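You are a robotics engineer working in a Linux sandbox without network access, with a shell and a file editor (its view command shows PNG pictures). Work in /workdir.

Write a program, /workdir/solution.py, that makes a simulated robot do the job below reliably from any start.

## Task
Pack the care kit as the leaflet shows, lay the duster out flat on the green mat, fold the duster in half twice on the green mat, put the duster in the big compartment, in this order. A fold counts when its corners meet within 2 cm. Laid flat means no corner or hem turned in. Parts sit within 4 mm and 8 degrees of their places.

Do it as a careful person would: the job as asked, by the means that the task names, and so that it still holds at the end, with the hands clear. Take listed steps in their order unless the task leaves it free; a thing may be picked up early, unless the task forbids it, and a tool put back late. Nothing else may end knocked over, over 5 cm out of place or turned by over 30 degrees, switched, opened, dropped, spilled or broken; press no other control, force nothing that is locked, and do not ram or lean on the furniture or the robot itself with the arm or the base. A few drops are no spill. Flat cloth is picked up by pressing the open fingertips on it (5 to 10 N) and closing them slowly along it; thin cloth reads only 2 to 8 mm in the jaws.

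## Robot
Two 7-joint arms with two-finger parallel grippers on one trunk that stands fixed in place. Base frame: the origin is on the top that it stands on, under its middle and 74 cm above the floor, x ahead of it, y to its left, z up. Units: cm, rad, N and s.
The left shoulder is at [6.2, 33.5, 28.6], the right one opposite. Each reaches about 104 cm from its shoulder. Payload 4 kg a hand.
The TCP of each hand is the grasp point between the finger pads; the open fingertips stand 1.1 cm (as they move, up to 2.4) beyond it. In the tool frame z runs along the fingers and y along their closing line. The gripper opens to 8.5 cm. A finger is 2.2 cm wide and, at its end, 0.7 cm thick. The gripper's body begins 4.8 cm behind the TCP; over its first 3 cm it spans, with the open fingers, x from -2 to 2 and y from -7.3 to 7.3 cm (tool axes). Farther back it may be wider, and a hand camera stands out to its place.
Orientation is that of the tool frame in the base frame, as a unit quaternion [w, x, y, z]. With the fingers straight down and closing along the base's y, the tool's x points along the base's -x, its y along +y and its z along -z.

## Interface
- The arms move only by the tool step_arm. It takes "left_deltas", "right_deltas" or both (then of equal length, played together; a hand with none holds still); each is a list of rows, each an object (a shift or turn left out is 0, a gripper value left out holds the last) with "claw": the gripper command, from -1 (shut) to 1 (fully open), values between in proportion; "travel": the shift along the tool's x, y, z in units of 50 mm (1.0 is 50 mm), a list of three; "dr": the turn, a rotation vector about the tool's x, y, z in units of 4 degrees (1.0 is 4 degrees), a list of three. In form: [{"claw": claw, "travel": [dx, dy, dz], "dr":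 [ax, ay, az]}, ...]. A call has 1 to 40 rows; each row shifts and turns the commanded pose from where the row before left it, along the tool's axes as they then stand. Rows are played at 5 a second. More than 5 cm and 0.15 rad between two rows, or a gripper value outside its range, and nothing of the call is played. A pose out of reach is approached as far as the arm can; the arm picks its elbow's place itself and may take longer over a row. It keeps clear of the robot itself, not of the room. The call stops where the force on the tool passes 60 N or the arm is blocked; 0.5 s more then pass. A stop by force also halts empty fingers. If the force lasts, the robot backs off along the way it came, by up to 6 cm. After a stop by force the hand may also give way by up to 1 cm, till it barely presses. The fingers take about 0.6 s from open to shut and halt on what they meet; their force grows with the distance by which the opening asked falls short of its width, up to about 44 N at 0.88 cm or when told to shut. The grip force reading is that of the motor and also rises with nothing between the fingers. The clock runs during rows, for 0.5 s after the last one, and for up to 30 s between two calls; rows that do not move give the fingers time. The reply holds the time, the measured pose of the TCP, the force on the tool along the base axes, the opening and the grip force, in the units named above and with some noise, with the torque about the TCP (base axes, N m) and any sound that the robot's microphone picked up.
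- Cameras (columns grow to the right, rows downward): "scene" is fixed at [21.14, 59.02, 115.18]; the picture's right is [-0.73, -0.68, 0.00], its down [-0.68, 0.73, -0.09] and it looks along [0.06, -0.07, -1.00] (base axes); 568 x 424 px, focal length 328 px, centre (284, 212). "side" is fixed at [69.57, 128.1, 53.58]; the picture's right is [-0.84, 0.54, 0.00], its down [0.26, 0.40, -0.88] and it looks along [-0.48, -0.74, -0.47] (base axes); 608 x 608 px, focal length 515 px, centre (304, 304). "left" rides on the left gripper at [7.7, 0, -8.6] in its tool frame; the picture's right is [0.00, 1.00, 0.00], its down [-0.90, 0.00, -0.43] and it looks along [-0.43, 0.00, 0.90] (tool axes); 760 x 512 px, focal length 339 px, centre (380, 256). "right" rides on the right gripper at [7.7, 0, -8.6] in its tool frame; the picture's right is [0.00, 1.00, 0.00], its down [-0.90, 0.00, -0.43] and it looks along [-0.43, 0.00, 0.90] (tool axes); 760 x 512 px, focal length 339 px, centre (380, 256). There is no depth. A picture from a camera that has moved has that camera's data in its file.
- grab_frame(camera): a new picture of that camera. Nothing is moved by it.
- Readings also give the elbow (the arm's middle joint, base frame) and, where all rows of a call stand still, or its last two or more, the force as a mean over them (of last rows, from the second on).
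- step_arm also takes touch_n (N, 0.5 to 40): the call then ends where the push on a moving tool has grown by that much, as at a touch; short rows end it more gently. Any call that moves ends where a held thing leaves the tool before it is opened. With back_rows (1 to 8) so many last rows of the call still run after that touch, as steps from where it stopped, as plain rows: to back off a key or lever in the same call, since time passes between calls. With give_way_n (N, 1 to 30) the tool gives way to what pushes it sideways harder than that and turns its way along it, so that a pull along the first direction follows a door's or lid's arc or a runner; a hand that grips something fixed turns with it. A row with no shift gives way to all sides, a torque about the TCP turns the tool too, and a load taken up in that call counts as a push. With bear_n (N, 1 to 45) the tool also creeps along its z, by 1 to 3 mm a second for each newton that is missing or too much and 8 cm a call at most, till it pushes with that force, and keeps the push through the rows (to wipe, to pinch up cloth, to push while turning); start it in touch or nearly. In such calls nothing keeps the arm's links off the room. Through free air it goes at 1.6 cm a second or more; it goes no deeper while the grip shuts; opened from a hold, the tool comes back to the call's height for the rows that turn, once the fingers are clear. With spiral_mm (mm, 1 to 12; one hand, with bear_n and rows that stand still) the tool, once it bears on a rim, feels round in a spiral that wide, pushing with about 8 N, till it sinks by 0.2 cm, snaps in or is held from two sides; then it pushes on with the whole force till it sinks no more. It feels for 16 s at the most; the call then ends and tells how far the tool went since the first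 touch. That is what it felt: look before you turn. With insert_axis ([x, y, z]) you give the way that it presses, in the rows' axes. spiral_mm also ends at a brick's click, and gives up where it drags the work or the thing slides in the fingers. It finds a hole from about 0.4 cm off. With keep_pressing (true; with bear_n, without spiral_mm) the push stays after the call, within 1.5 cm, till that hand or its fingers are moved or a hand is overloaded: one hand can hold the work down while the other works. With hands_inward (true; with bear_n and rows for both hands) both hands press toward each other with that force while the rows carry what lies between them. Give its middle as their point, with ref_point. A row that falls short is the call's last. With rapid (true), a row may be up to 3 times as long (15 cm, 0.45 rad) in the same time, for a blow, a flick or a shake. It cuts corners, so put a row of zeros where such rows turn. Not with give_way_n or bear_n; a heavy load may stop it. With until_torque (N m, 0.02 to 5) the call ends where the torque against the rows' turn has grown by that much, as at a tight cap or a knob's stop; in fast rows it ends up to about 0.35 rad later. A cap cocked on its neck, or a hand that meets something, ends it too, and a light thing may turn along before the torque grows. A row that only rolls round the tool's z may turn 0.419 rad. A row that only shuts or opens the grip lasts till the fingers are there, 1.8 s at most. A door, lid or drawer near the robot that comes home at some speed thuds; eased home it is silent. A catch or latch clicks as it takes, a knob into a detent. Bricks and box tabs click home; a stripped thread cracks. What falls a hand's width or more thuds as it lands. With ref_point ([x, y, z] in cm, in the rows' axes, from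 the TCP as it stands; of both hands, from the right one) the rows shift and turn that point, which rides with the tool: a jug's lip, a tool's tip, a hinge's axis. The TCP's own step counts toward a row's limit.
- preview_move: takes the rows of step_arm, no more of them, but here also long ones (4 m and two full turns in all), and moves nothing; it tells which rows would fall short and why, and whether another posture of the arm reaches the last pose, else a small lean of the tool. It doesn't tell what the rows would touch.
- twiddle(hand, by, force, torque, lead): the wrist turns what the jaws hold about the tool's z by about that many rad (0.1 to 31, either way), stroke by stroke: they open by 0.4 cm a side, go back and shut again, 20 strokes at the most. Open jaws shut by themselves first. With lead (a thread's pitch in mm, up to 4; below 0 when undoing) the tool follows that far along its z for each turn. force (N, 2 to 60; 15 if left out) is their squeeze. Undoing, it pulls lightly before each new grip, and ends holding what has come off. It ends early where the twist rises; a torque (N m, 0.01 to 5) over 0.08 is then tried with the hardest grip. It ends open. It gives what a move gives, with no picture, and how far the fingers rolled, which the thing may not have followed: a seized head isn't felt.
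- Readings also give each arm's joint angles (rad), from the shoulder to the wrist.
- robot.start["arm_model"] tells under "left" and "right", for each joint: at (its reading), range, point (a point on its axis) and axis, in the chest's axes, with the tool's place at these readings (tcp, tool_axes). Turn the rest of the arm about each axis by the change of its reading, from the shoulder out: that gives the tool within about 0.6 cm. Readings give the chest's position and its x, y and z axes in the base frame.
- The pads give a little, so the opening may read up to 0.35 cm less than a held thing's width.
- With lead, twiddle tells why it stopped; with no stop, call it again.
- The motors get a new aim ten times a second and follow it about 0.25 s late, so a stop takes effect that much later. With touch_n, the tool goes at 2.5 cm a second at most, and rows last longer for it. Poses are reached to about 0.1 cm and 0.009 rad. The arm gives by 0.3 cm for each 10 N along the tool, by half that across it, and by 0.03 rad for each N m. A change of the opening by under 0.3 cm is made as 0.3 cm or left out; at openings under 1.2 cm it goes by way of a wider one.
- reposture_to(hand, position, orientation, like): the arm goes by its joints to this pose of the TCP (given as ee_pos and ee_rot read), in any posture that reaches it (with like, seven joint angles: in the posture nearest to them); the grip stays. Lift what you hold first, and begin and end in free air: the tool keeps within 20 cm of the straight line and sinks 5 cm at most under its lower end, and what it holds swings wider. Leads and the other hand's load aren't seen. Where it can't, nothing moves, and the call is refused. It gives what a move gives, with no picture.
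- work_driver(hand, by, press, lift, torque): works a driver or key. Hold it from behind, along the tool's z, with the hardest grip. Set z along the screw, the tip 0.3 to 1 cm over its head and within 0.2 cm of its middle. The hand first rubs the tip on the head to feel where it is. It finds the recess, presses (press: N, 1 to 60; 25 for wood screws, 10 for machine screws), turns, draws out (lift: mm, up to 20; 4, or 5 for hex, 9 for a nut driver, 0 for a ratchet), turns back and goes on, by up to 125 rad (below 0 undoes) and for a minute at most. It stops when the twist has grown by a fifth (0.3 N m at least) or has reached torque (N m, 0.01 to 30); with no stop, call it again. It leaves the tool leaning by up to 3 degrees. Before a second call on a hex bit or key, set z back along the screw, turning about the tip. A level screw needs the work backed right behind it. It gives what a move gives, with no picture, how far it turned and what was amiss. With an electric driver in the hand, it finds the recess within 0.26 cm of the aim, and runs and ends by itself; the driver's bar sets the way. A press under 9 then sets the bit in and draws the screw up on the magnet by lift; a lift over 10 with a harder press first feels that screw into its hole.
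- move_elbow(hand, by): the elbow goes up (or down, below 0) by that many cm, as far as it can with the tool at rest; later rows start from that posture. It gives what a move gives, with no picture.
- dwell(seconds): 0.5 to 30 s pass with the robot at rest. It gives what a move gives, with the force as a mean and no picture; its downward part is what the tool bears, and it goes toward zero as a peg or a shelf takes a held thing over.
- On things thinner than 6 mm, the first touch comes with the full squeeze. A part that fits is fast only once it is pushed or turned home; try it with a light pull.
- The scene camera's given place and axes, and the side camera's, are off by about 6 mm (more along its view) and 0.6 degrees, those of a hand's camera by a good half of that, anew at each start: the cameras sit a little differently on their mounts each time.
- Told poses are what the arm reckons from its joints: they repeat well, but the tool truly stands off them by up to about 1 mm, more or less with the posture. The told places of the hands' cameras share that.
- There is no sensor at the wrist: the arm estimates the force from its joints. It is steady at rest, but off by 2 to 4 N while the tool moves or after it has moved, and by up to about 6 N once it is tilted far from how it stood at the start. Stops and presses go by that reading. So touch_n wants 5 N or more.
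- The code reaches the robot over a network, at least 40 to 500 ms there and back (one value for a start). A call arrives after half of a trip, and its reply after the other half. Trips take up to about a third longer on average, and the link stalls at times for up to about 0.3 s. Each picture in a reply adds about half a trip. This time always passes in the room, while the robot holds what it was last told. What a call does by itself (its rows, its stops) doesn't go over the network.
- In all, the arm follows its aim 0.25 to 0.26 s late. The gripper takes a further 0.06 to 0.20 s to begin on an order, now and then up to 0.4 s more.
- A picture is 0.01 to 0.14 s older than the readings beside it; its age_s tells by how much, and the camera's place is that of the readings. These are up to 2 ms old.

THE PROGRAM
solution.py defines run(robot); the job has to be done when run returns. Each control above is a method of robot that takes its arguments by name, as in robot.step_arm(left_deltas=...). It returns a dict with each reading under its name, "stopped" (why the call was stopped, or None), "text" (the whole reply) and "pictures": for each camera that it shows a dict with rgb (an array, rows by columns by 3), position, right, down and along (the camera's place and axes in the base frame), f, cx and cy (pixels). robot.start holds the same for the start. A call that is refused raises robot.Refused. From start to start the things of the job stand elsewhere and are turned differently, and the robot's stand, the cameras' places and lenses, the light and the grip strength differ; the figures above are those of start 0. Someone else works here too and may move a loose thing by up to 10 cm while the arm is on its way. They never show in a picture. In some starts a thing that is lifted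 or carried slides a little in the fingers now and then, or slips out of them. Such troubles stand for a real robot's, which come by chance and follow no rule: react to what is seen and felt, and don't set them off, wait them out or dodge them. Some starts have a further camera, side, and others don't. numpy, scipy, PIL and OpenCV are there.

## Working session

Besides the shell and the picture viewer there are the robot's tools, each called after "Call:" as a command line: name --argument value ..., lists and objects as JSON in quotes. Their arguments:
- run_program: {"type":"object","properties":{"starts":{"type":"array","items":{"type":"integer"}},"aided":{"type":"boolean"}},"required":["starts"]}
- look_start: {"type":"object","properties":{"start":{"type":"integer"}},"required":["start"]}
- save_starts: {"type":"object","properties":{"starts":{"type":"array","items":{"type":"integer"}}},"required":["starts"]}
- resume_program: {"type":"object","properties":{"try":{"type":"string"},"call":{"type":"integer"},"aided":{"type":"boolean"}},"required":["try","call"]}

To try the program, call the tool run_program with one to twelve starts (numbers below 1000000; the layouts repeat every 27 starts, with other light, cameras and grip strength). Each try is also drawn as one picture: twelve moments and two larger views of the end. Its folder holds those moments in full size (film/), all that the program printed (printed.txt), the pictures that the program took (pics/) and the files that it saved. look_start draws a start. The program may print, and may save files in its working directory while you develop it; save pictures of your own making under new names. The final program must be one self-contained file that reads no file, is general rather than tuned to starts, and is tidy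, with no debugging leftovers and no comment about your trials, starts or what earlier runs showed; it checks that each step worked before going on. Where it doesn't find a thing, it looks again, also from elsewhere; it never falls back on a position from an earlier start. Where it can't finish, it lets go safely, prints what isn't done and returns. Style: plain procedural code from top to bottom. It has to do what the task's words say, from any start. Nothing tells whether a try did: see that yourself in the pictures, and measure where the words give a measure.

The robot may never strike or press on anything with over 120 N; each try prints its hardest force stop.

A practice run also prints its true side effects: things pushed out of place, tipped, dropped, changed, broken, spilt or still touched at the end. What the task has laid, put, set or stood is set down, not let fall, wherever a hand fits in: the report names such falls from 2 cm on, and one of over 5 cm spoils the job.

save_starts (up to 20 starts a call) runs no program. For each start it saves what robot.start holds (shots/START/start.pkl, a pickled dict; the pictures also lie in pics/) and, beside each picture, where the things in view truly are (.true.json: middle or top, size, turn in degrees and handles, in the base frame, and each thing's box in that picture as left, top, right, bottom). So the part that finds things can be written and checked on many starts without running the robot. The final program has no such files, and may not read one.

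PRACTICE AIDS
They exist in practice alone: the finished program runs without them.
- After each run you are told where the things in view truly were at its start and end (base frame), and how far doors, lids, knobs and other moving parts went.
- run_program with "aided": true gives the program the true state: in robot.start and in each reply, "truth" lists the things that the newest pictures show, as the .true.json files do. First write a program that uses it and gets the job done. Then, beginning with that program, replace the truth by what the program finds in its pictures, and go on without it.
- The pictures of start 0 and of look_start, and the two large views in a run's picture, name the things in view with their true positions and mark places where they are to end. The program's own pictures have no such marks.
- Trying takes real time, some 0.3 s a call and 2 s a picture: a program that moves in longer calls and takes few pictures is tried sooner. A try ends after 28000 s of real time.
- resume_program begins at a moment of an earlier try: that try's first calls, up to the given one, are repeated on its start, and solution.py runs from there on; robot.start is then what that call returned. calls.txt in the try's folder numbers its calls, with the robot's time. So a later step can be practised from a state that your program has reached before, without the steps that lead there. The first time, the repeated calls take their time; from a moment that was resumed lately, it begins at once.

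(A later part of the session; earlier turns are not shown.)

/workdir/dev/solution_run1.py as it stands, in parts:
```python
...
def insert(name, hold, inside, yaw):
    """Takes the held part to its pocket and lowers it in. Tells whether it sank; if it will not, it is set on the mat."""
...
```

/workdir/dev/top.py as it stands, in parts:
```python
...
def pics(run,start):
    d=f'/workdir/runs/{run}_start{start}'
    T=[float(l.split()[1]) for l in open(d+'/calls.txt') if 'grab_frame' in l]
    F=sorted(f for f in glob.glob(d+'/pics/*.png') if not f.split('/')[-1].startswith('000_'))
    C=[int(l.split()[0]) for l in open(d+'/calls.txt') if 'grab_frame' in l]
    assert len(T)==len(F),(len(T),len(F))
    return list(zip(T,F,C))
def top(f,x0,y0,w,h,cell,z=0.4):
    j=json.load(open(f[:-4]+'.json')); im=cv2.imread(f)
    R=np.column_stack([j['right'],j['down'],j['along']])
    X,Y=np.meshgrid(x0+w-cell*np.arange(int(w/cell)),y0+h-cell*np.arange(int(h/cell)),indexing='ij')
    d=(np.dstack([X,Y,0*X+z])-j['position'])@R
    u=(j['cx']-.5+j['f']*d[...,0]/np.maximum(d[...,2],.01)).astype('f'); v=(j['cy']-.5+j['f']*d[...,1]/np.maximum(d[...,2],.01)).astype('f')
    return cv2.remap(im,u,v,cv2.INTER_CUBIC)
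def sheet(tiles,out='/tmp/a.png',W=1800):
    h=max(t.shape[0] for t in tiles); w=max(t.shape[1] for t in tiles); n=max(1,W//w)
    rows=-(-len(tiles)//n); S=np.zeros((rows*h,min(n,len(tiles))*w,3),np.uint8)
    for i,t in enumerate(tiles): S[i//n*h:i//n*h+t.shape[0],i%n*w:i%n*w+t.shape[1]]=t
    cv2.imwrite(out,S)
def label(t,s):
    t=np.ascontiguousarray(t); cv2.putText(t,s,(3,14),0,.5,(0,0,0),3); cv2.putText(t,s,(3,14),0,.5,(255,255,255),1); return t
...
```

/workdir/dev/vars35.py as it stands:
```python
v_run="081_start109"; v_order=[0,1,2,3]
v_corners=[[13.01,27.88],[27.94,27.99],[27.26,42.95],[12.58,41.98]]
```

View /tmp/b.png

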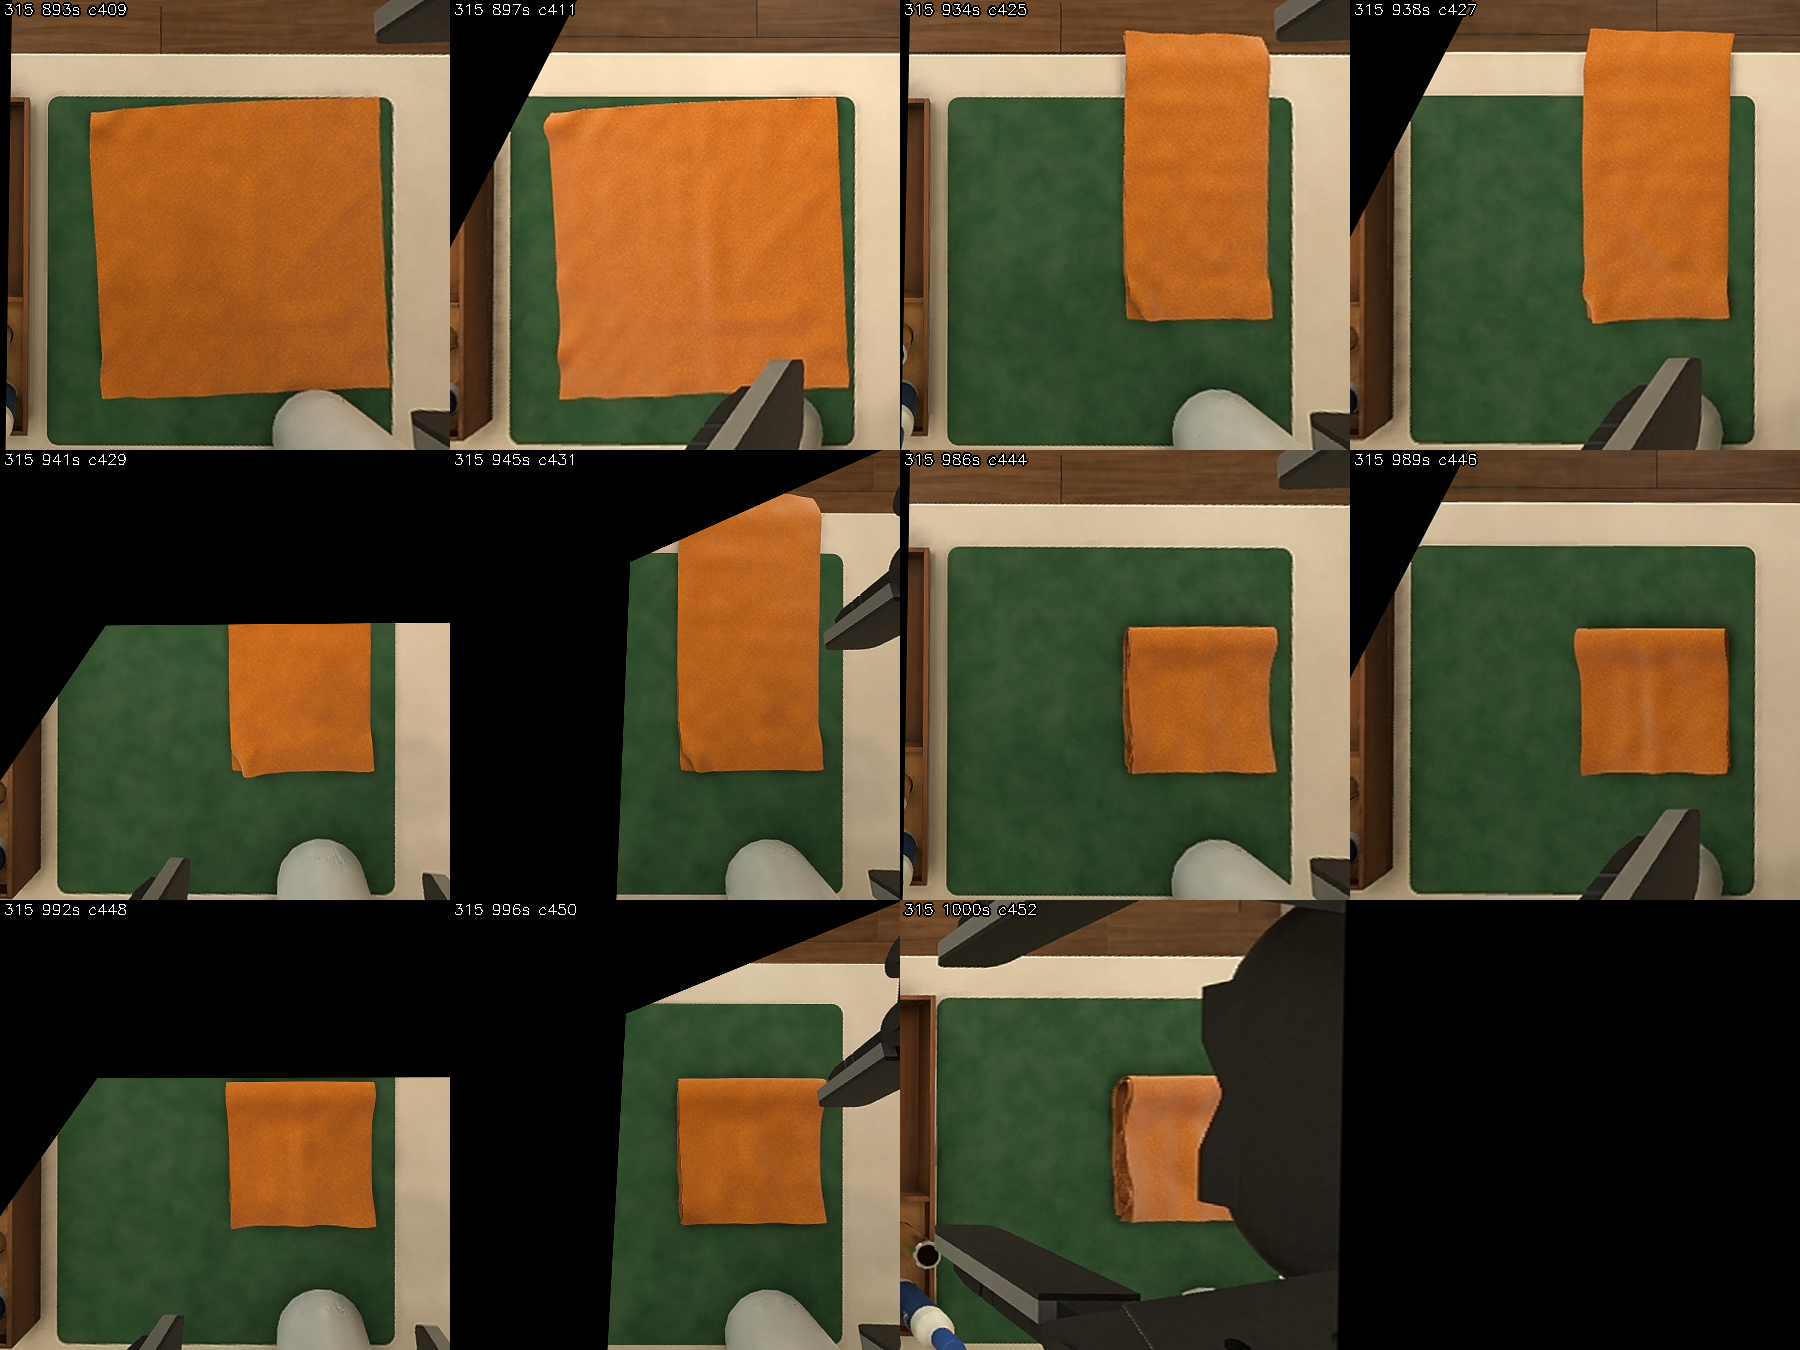

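View /tmp/a.png

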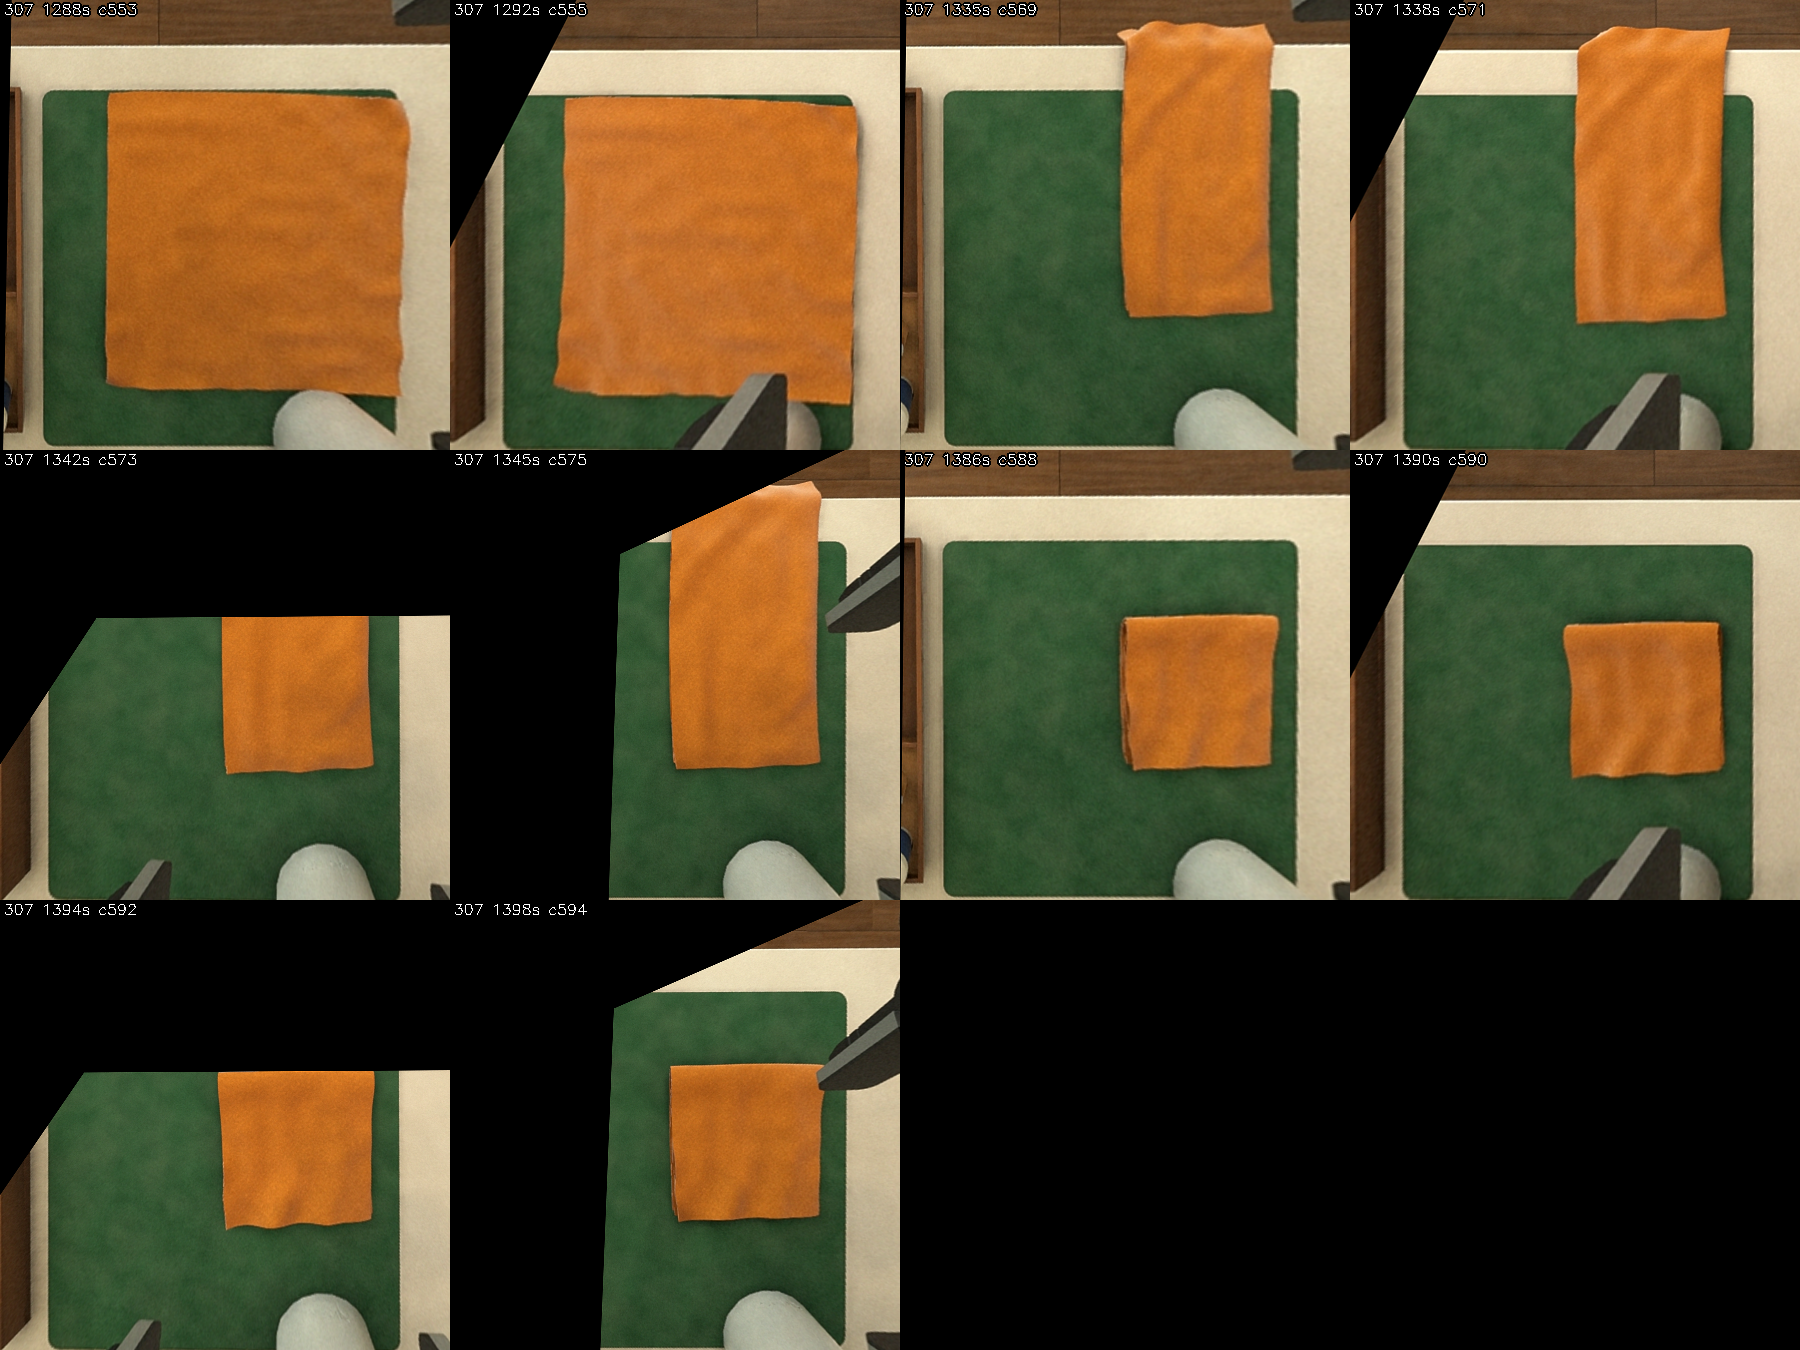

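```bash
cd /workdir && python3 dev/top.py 084 12,22,36,64,0.16 312:555-612 315:520-575 316:943-1035 && cp /tmp/a.png /tmp/b.png && python3 dev/top.py 084 12,22,36,64,0.16 319:474-565,1237-1378 && cp /tmp/a.png /tmp/c.png && python3 - <<'E'
import sys; sys.path.insert(0,'/workdir/dev')
from top import *
P=pics('084','313'); ts=[471,534,654,719,811,924,1013,1105,1192,1278,1381,1450,1536,1621,1698,1784,1876,1966,2058,2146]
tiles=[]
for t0 in ts:
    k=min(range(len(P)),key=lambda i:abs(P[i][0]-t0))
    t,f,c=P[k-1]; tiles.append(label(top(f,5,15,45,50,0.14),f'{t:.0f} c{c}'))
sheet(tiles)
E
```

```text
(no output)
```

View /tmp/b.png

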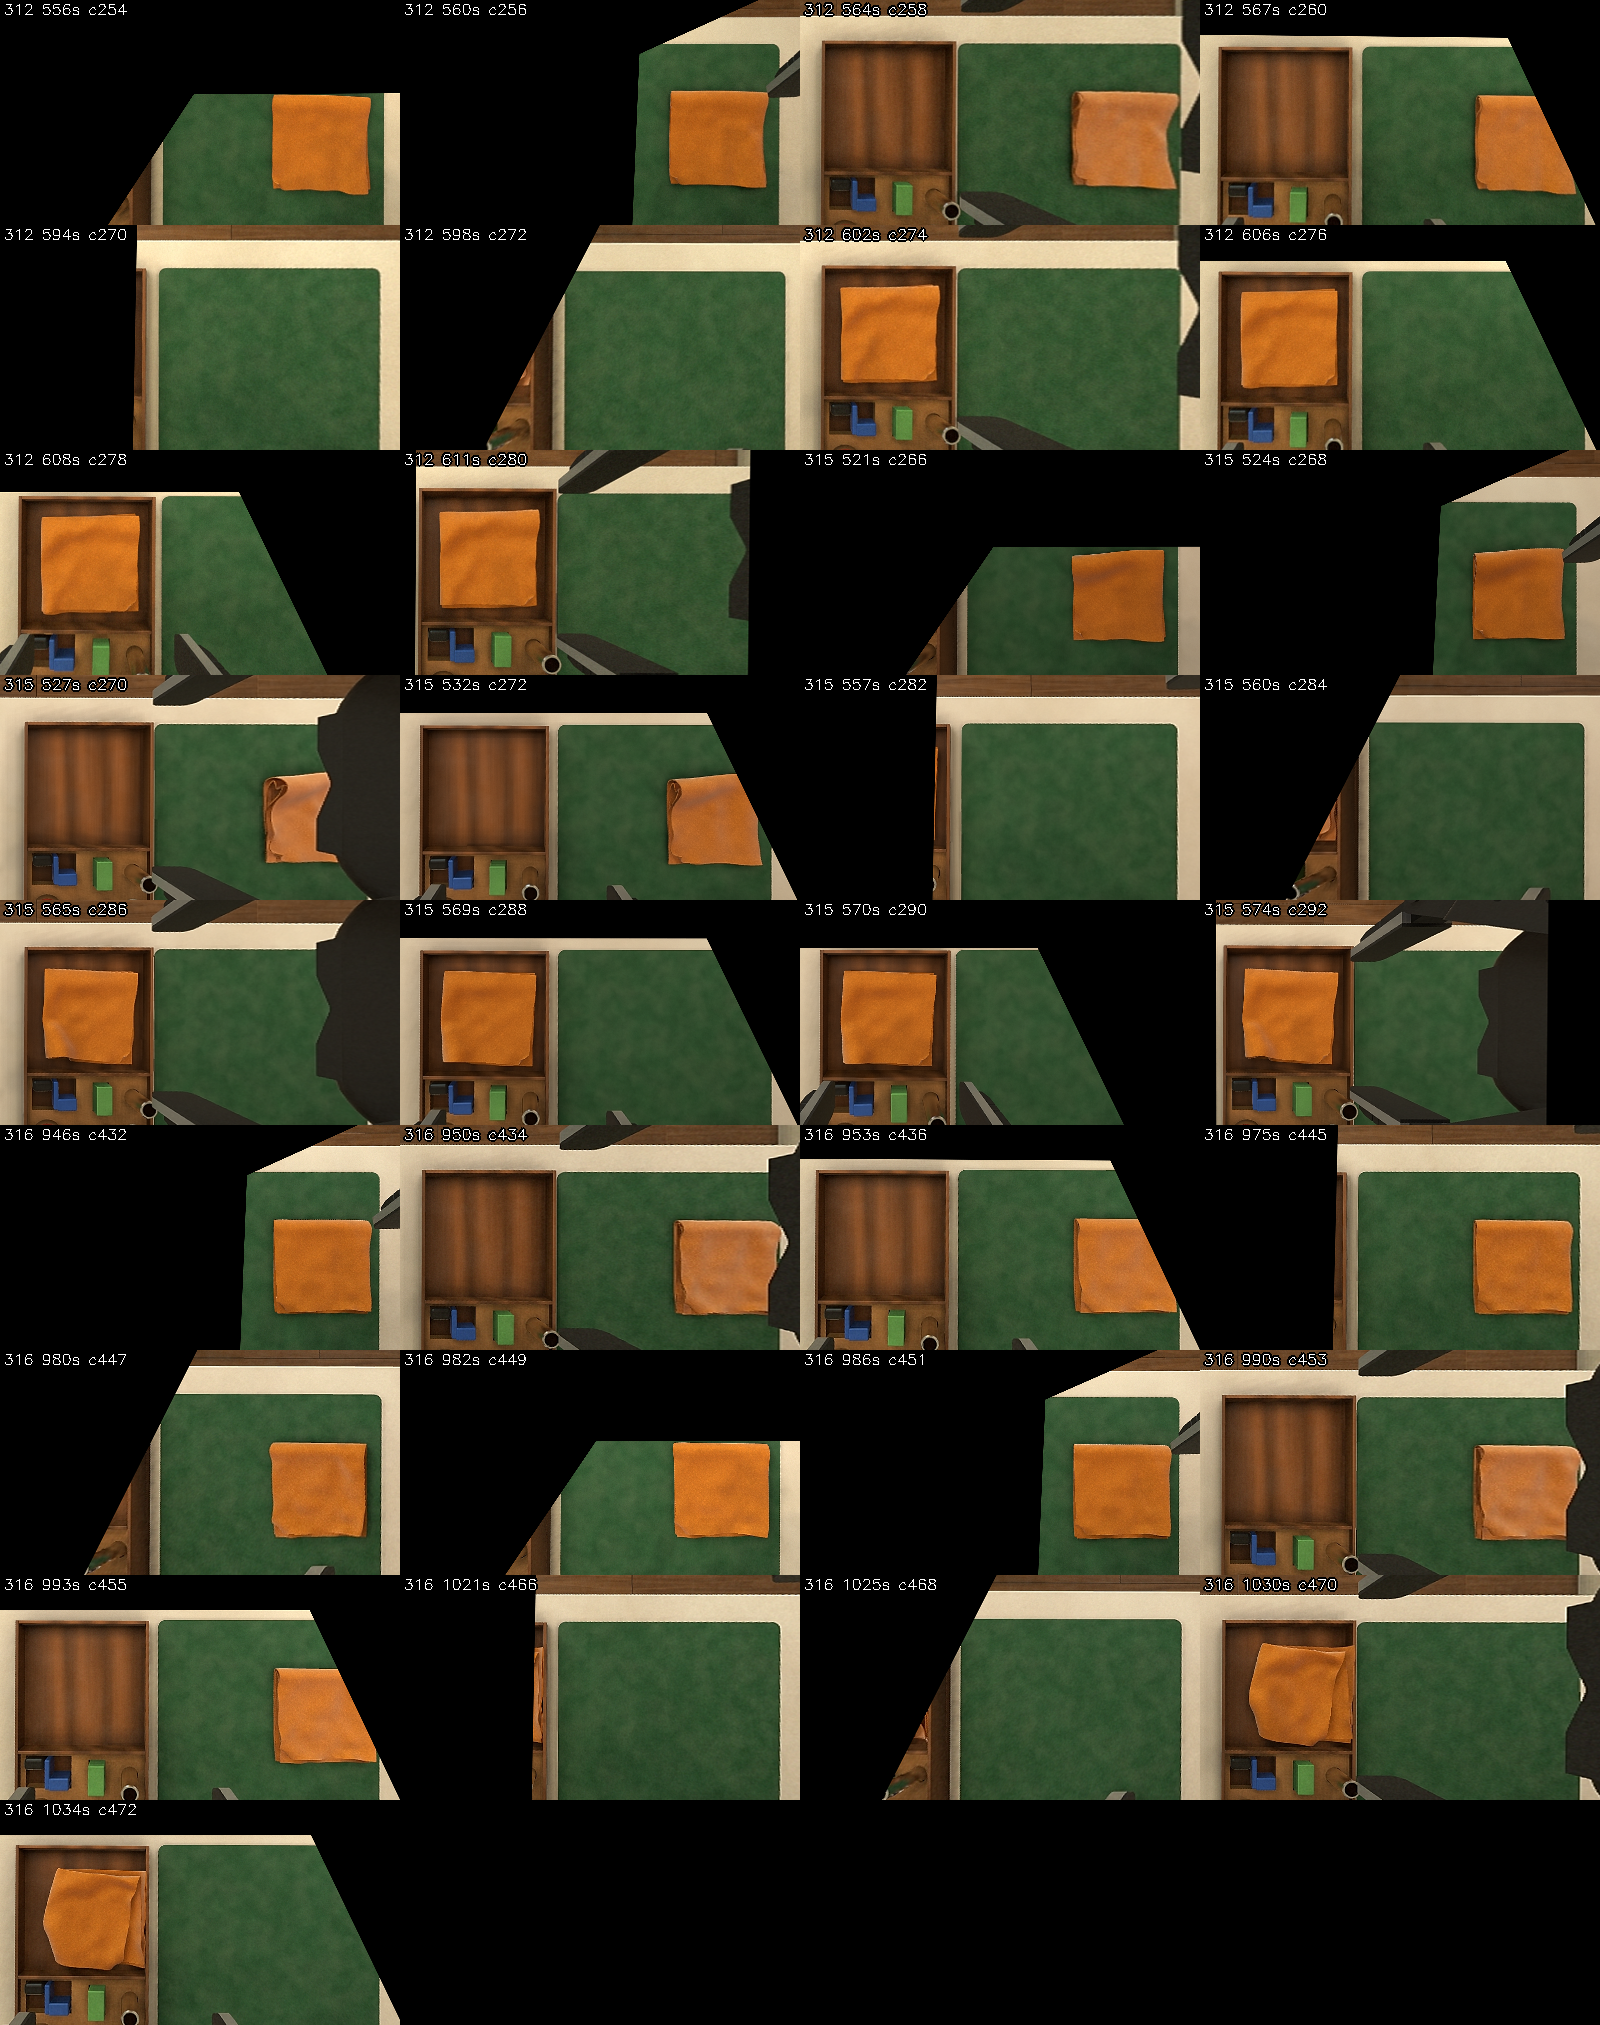

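View /tmp/c.png

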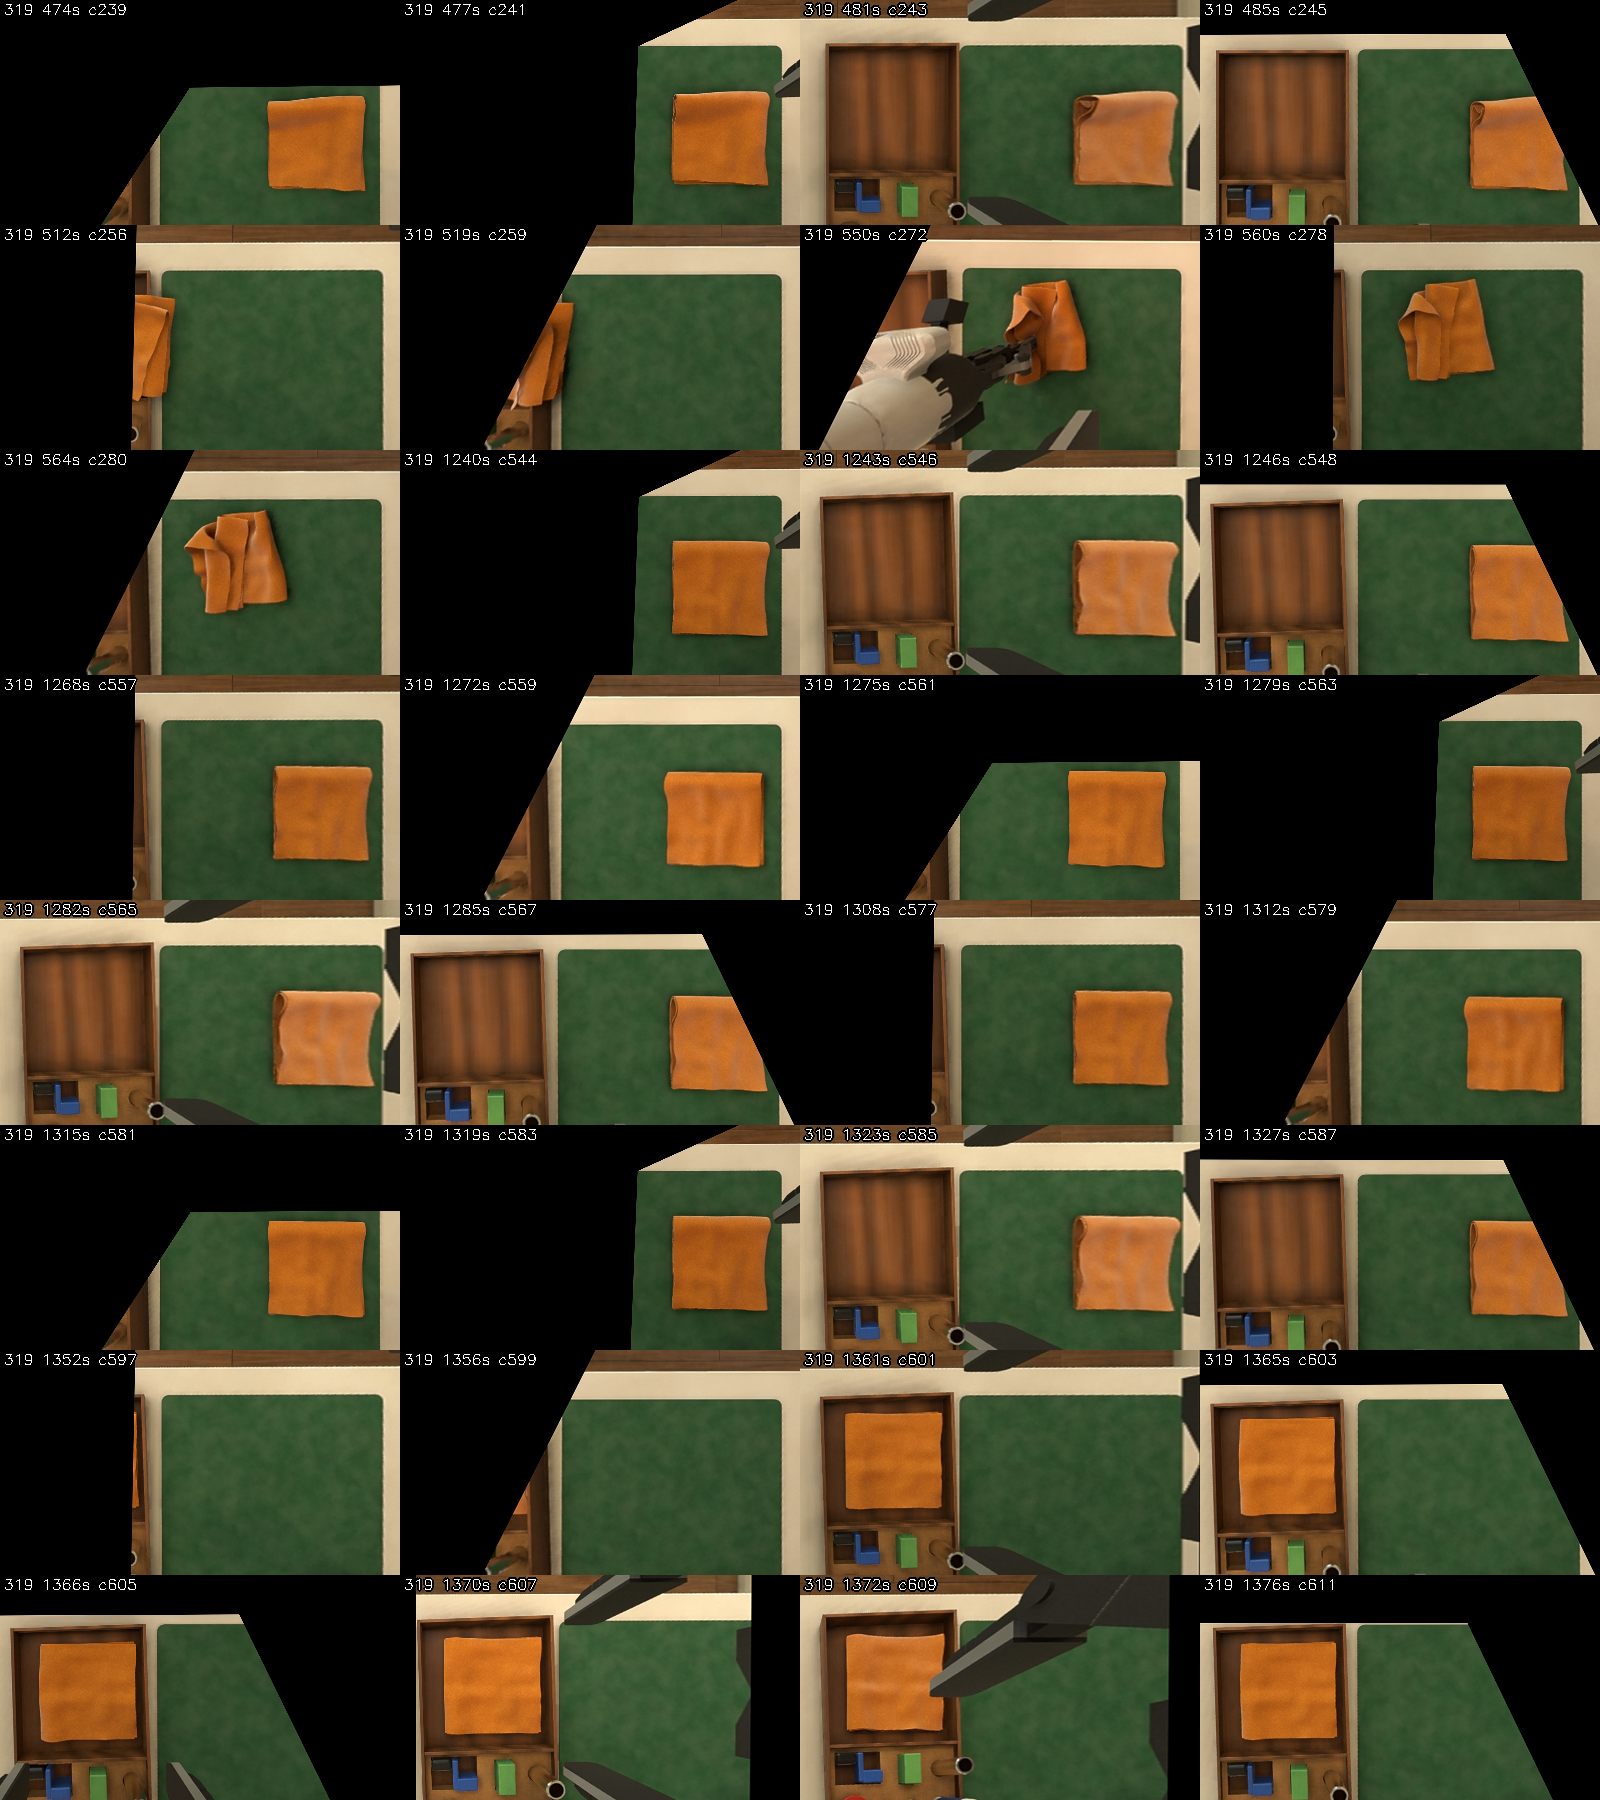

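View /tmp/a.png

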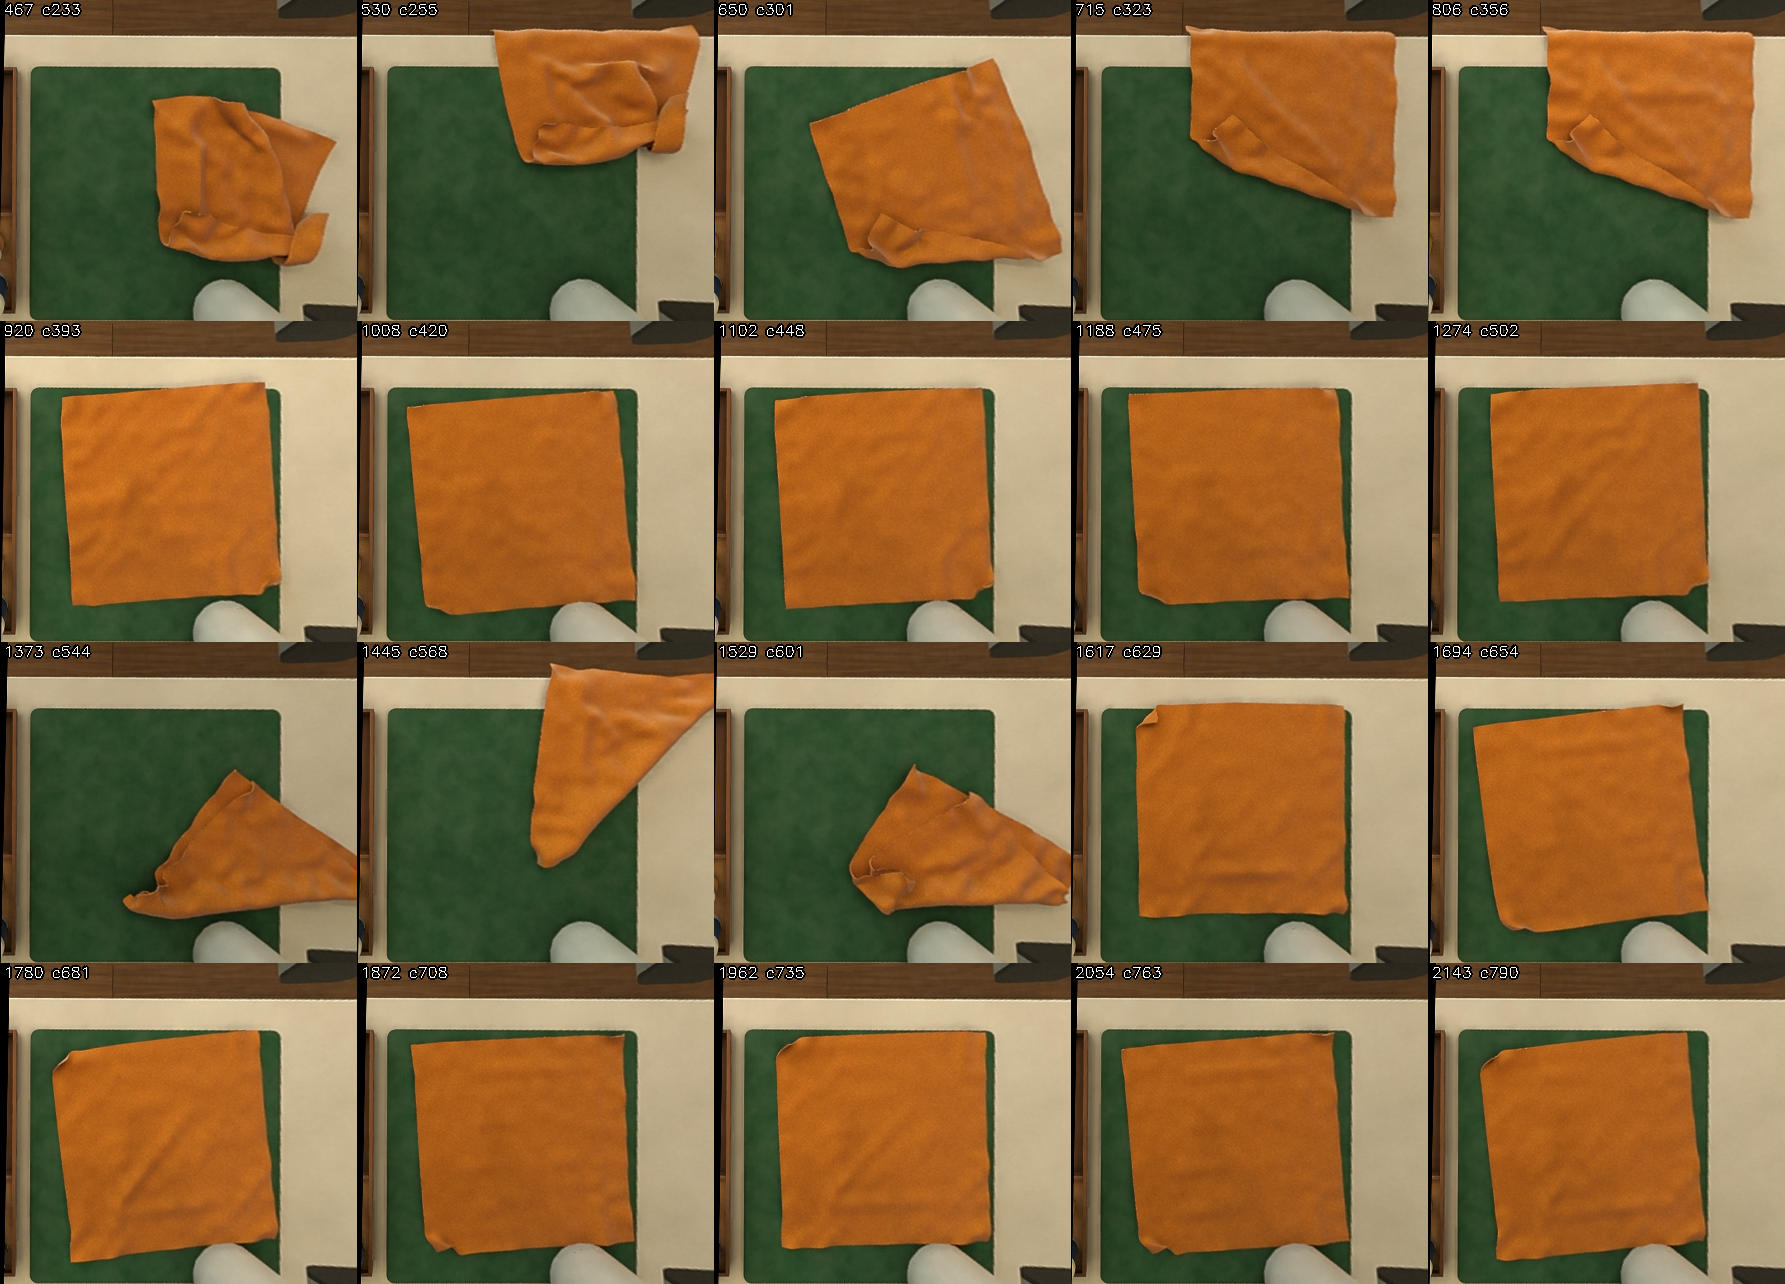

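```bash
cd /workdir; ls dev/e*.py | tr '\n' ' '; echo; grep -il -E "iron|smooth|stroke|unflip|sweep" dev/*.py src/*.py | tr '\n' ' '; echo; grep -n -i -E "def (iron|smooth|stroke|unflip|wipe|flatten)[a-z_]*" -A3 dev/*.py dev/*/*.py 2>/dev/null | cut -c1-220 | head -60; ls dev; ls *.md notes* 2>/dev/null; cat dev/bench.py; cat dev/e35.py; cat dev/build.sh
```

```text
dev/e1.py dev/e10.py dev/e11.py dev/e12.py dev/e13.py dev/e14.py dev/e15.py dev/e16.py dev/e17.py dev/e18.py dev/e19.py dev/e2.py dev/e20.py dev/e21.py dev/e22.py dev/e23.py dev/e24.py dev/e25.py dev/e26.py dev/e27.py dev/e28.py dev/e29.py dev/e3.py dev/e30.py dev/e31.py dev/e32.py dev/e33.py dev/e34.py dev/e35.py dev/e4.py dev/e5.py dev/e6.py dev/e7.py dev/e8.py dev/e9.py dev/ed.py 
dev/b2.py dev/cloth_v2.py dev/cloth_v3.py dev/cloth_v4.py dev/cloth_v5.py dev/cloth_v6.py dev/cloth_v7.py dev/cloth_v8.py dev/e10.py dev/e11.py dev/e12.py dev/e13.py dev/e15.py dev/e17.py dev/e19.py dev/solution_072.py dev/solution_run1.py dev/t12.py dev/t23.py dev/v17.py src/cloth.py 
dev/cloth_v3.py:196:def stroke(point, shift, gap):
dev/cloth_v3.py-197-    """Presses the left fingertips lightly on the cloth at the point and draws it along by the shift."""
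dev/cloth_v3.py-198-    tight = min((point, point + shift), key=lambda spot: np.linalg.norm(spot - S["shoulder"]["left"][:2]))
dev/cloth_v3.py-199-    plans = [low_pose("left", tight, surface(point), yaw, S["aim"]["right"], 0.3) for yaw in wrap(bearing(shift), np.pi) + np.arange(-2, 1) * np.pi]
--
dev/cloth_v4.py:201:def stroke(point, shift, gap):
dev/cloth_v4.py-202-    """Presses the left fingertips lightly on the cloth at the point and draws it along by the shift."""
dev/cloth_v4.py-203-    tight = min((point, point + shift), key=lambda spot: np.linalg.norm(spot - S["shoulder"]["left"][:2]))
dev/cloth_v4.py-204-    plans = [low_pose("left", tight, surface(point), yaw, S["aim"]["right"], 0.3) for yaw in wrap(bearing(shift), np.pi) + np.arange(-2, 1) * np.pi]
--
dev/cloth_v5.py:200:def stroke(point, shift, gap):
dev/cloth_v5.py-201-    """Presses the left fingertips lightly on the cloth at the point and draws it along by the shift."""
dev/cloth_v5.py-202-    tight = min((point, point + shift), key=lambda spot: np.linalg.norm(spot - S["shoulder"]["left"][:2]))
dev/cloth_v5.py-203-    plans = [low_pose("left", tight, surface(point), yaw, S["aim"]["right"], 0.3) for yaw in wrap(bearing(shift), np.pi) + np.arange(-2, 1) * np.pi]
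--
dev/cloth_v6.py:447:def smooth(ring):
dev/cloth_v6.py-448-    """Strokes outward over the hem where it has rolled in, and presses it down."""
dev/cloth_v6.py-449-    spots = short_spots(ring)
dev/cloth_v6.py-450-    for hand in HANDS:
--
dev/e10.py:4:def flatten(rounds,V):
dev/e10.py-5-    S["left at"]=[np.zeros(2)]; S["extra"]=V//2%2*np.pi/2; S["depth"]=(3.5,2.6)[V//4%2]; log("VARIANT sweep",V%2,"extra",S["extra"],"depth",S["depth"])
dev/e10.py-6-    for k in range(rounds):
dev/e10.py-7-        ring=look_at_duster(); dus("seen")
--
dev/e19.py:2:def iron(corners,ways,v):
dev/e19.py-3-    paths={}; gaps=np.r_[0,0,np.linspace(0,v["g"],8),v["g"],v["g"]]; leans=np.interp(gaps,[0,3.5,v["g"]],[v["l0"],v["l0"],v["l1"]])
dev/e19.py-4-    for h in corners:
dev/e19.py-5-        way=ways[h]; point=corners[h]+v["D"]*way
b2.py
b3.sh
bench.py
build.sh
cloth_old.py
cloth_v2.py
cloth_v3.py
cloth_v4.py
cloth_v5.py
cloth_v6.py
cloth_v7.py
cloth_v8.py
col.py
common.py
det.py
e1.py
e10.py
e11.py
e12.py
e13.py
e14.py
e15.py
e16.py
e17.py
e18.py
e19.py
e2.py
e20.py
e21.py
e22.py
e23.py
e24.py
e25.py
e26.py
e27.py
e28.py
e29.py
e3.py
e30.py
e31.py
e32.py
e33.py
e34.py
e35.py
e4.py
e5.py
e6.py
e7.py
e8.py
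e9.py
ed.py
final.py
fit_parts.py
fit_tray.py
flaps.py
flats.py
folds.py
full.py
hems.py
last.sh
lays.py
lg.sh
mock.py
mont.py
motion_old.py
off.py
packets.py
packsum.py
pin.py
solution_072.py
solution_run1.py
spans.py
sum.py
t1.py
t10.py
t11.py
t12.py
t13.py
t14.py
t15.py
t16.py
t17.py
t18.py
t19.py
t2.py
t20.py
t21.py
t22.py
t23.py
t24.py
t3.py
t30.py
t31.py
t32.py
t33.py
t34.py
t35.py
t36.py
t4.py
t40.py
t5.py
t50.py
t51.py
t52.py
t53.py
t54.py
t6.py
t7.py
t8.py
t9.py
top.py
util.py
v14.py
v17.py
vars35.py
vm.py
vs.py
import os
def ticket():
    for k in range(999):
        try: os.mkdir(f"/tmp/bench/{k}"); return k
        except FileExistsError: pass
def bench(robot,run):
    import pickle,glob
    begin(Counted(robot))
    d=pickle.load(open(sorted(glob.glob(f"/workdir/runs/{run}/k*.pkl"))[-1],"rb")); S.update(mount=d["mount"],white=d["white"],mat=d["mat"],edge=d["edge"],case=d["case"])
    v=S["v"]=VARS[ticket()%len(VARS)]; log("VARIANT",v); dus("start"); return v
def true_box():
    c=true_corners()[:,:2]; k=np.argsort(bearing((c-c.mean(0)).T)); return c[k],k
def err(tag,pairs):
    c=true_corners(); log("ERR",tag,[np.r_[(c[a]-c[b])[:2],c[a][2],c[b][2]] for a,b in pairs],"open",truth("duster")["lies_open"],"top",truth("duster")["top_z"])
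VARS=[dict(depth=1.2),dict(depth=0.6),dict(depth=1.5,lean=0.25),dict(depth=2.2)]
exec(open("/workdir/dev/vars35.py").read())
def shot(tag): cv2.imwrite(f"s_{tag}.png",snap("left")["rgb"][:,:,::-1])
def offs(tag):
    c=true_corners(); o=S["order"]; e=c[o]; log("OFFS",tag,(e[1:,:2]-e[0,:2]),"max",distance.pdist(e[:,:2]).max(),"z",e[:,2],"open",opening("left"),"top",truth("duster")["top_z"])
def run(robot):
    v=bench(robot,v_run); S["order"]=v_order
    S.update(parts={},packed=[],missed=[],limit=1e9)
    corners=np.array(v_corners); spine=0; offs("start")
    start, way = min((side_tip(corners, k) for k in range(4)), key=lambda side: side[1] @ heading(spine))
    spine, point, middle, lean = bearing(-way), start + v["depth"] * way+v.get("along",0)*across(-way), compartment(), v.get("lean",0.5)
    gaps = v.get("gap",4.4) * np.r_[1, np.linspace(1, 0, 10), 0, 0]
    closing = [scooping(point - gap * np.cos(lean) * way, surface(start) + z, spine - np.pi / 2, lean * way, gap)
               for gap, z in zip(np.maximum(gaps, 0.8), np.interp(gaps, (0, 2), v.get("z",(0.69, 0.39))))]
    marks = [(point - 0.5 * way, surface(start) + 2.3, 0), (point - 1.5 * way + (0, 3), 3.8, 0.3), (point - 0.5 * way + (0, 8), 4.8, 0.7)]
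    marks = [mark for k, mark in enumerate(marks) if k == 0 or mark[0][1] < middle[1] - 8]
    marks += [(middle + (0, y), z, 1) for y, z in ((-19, 6), (-6, 6), (1, 4.5)) if middle[1] + y > marks[-1][0][1] + 2] + [(middle + (0, 6+2.2-v["depth"]-0.5), v.get("endz",2.3), 1)]
    turns = [spine + t * (np.pi / 2 - spine) for _, _, t in marks]
    path = [tipped(spot, z, turn - np.pi / 2, -v.get("carry",lean) * heading(turn)) for (spot, z, _), turn in zip(marks, turns)]
    come_down({"left": closing[0]}, gaps[0])
    move({"left": closing}, gap=gaps); shot("a"); offs("scooped"); log("F",force("left"))
    if held():
        glide({"left": path}, step=1.8); shot("b"); offs("put")
        let_go(["left"], 2.4); shot("c"); offs("end"); dus("end")
#!/bin/bash
# usage: build.sh experiment.py
cd /workdir; (for f in head motion see kit pack cloth main; do cat src/$f.py; echo; done; cat dev/common.py "$@") > solution.py; python3 -c "import solution"
```

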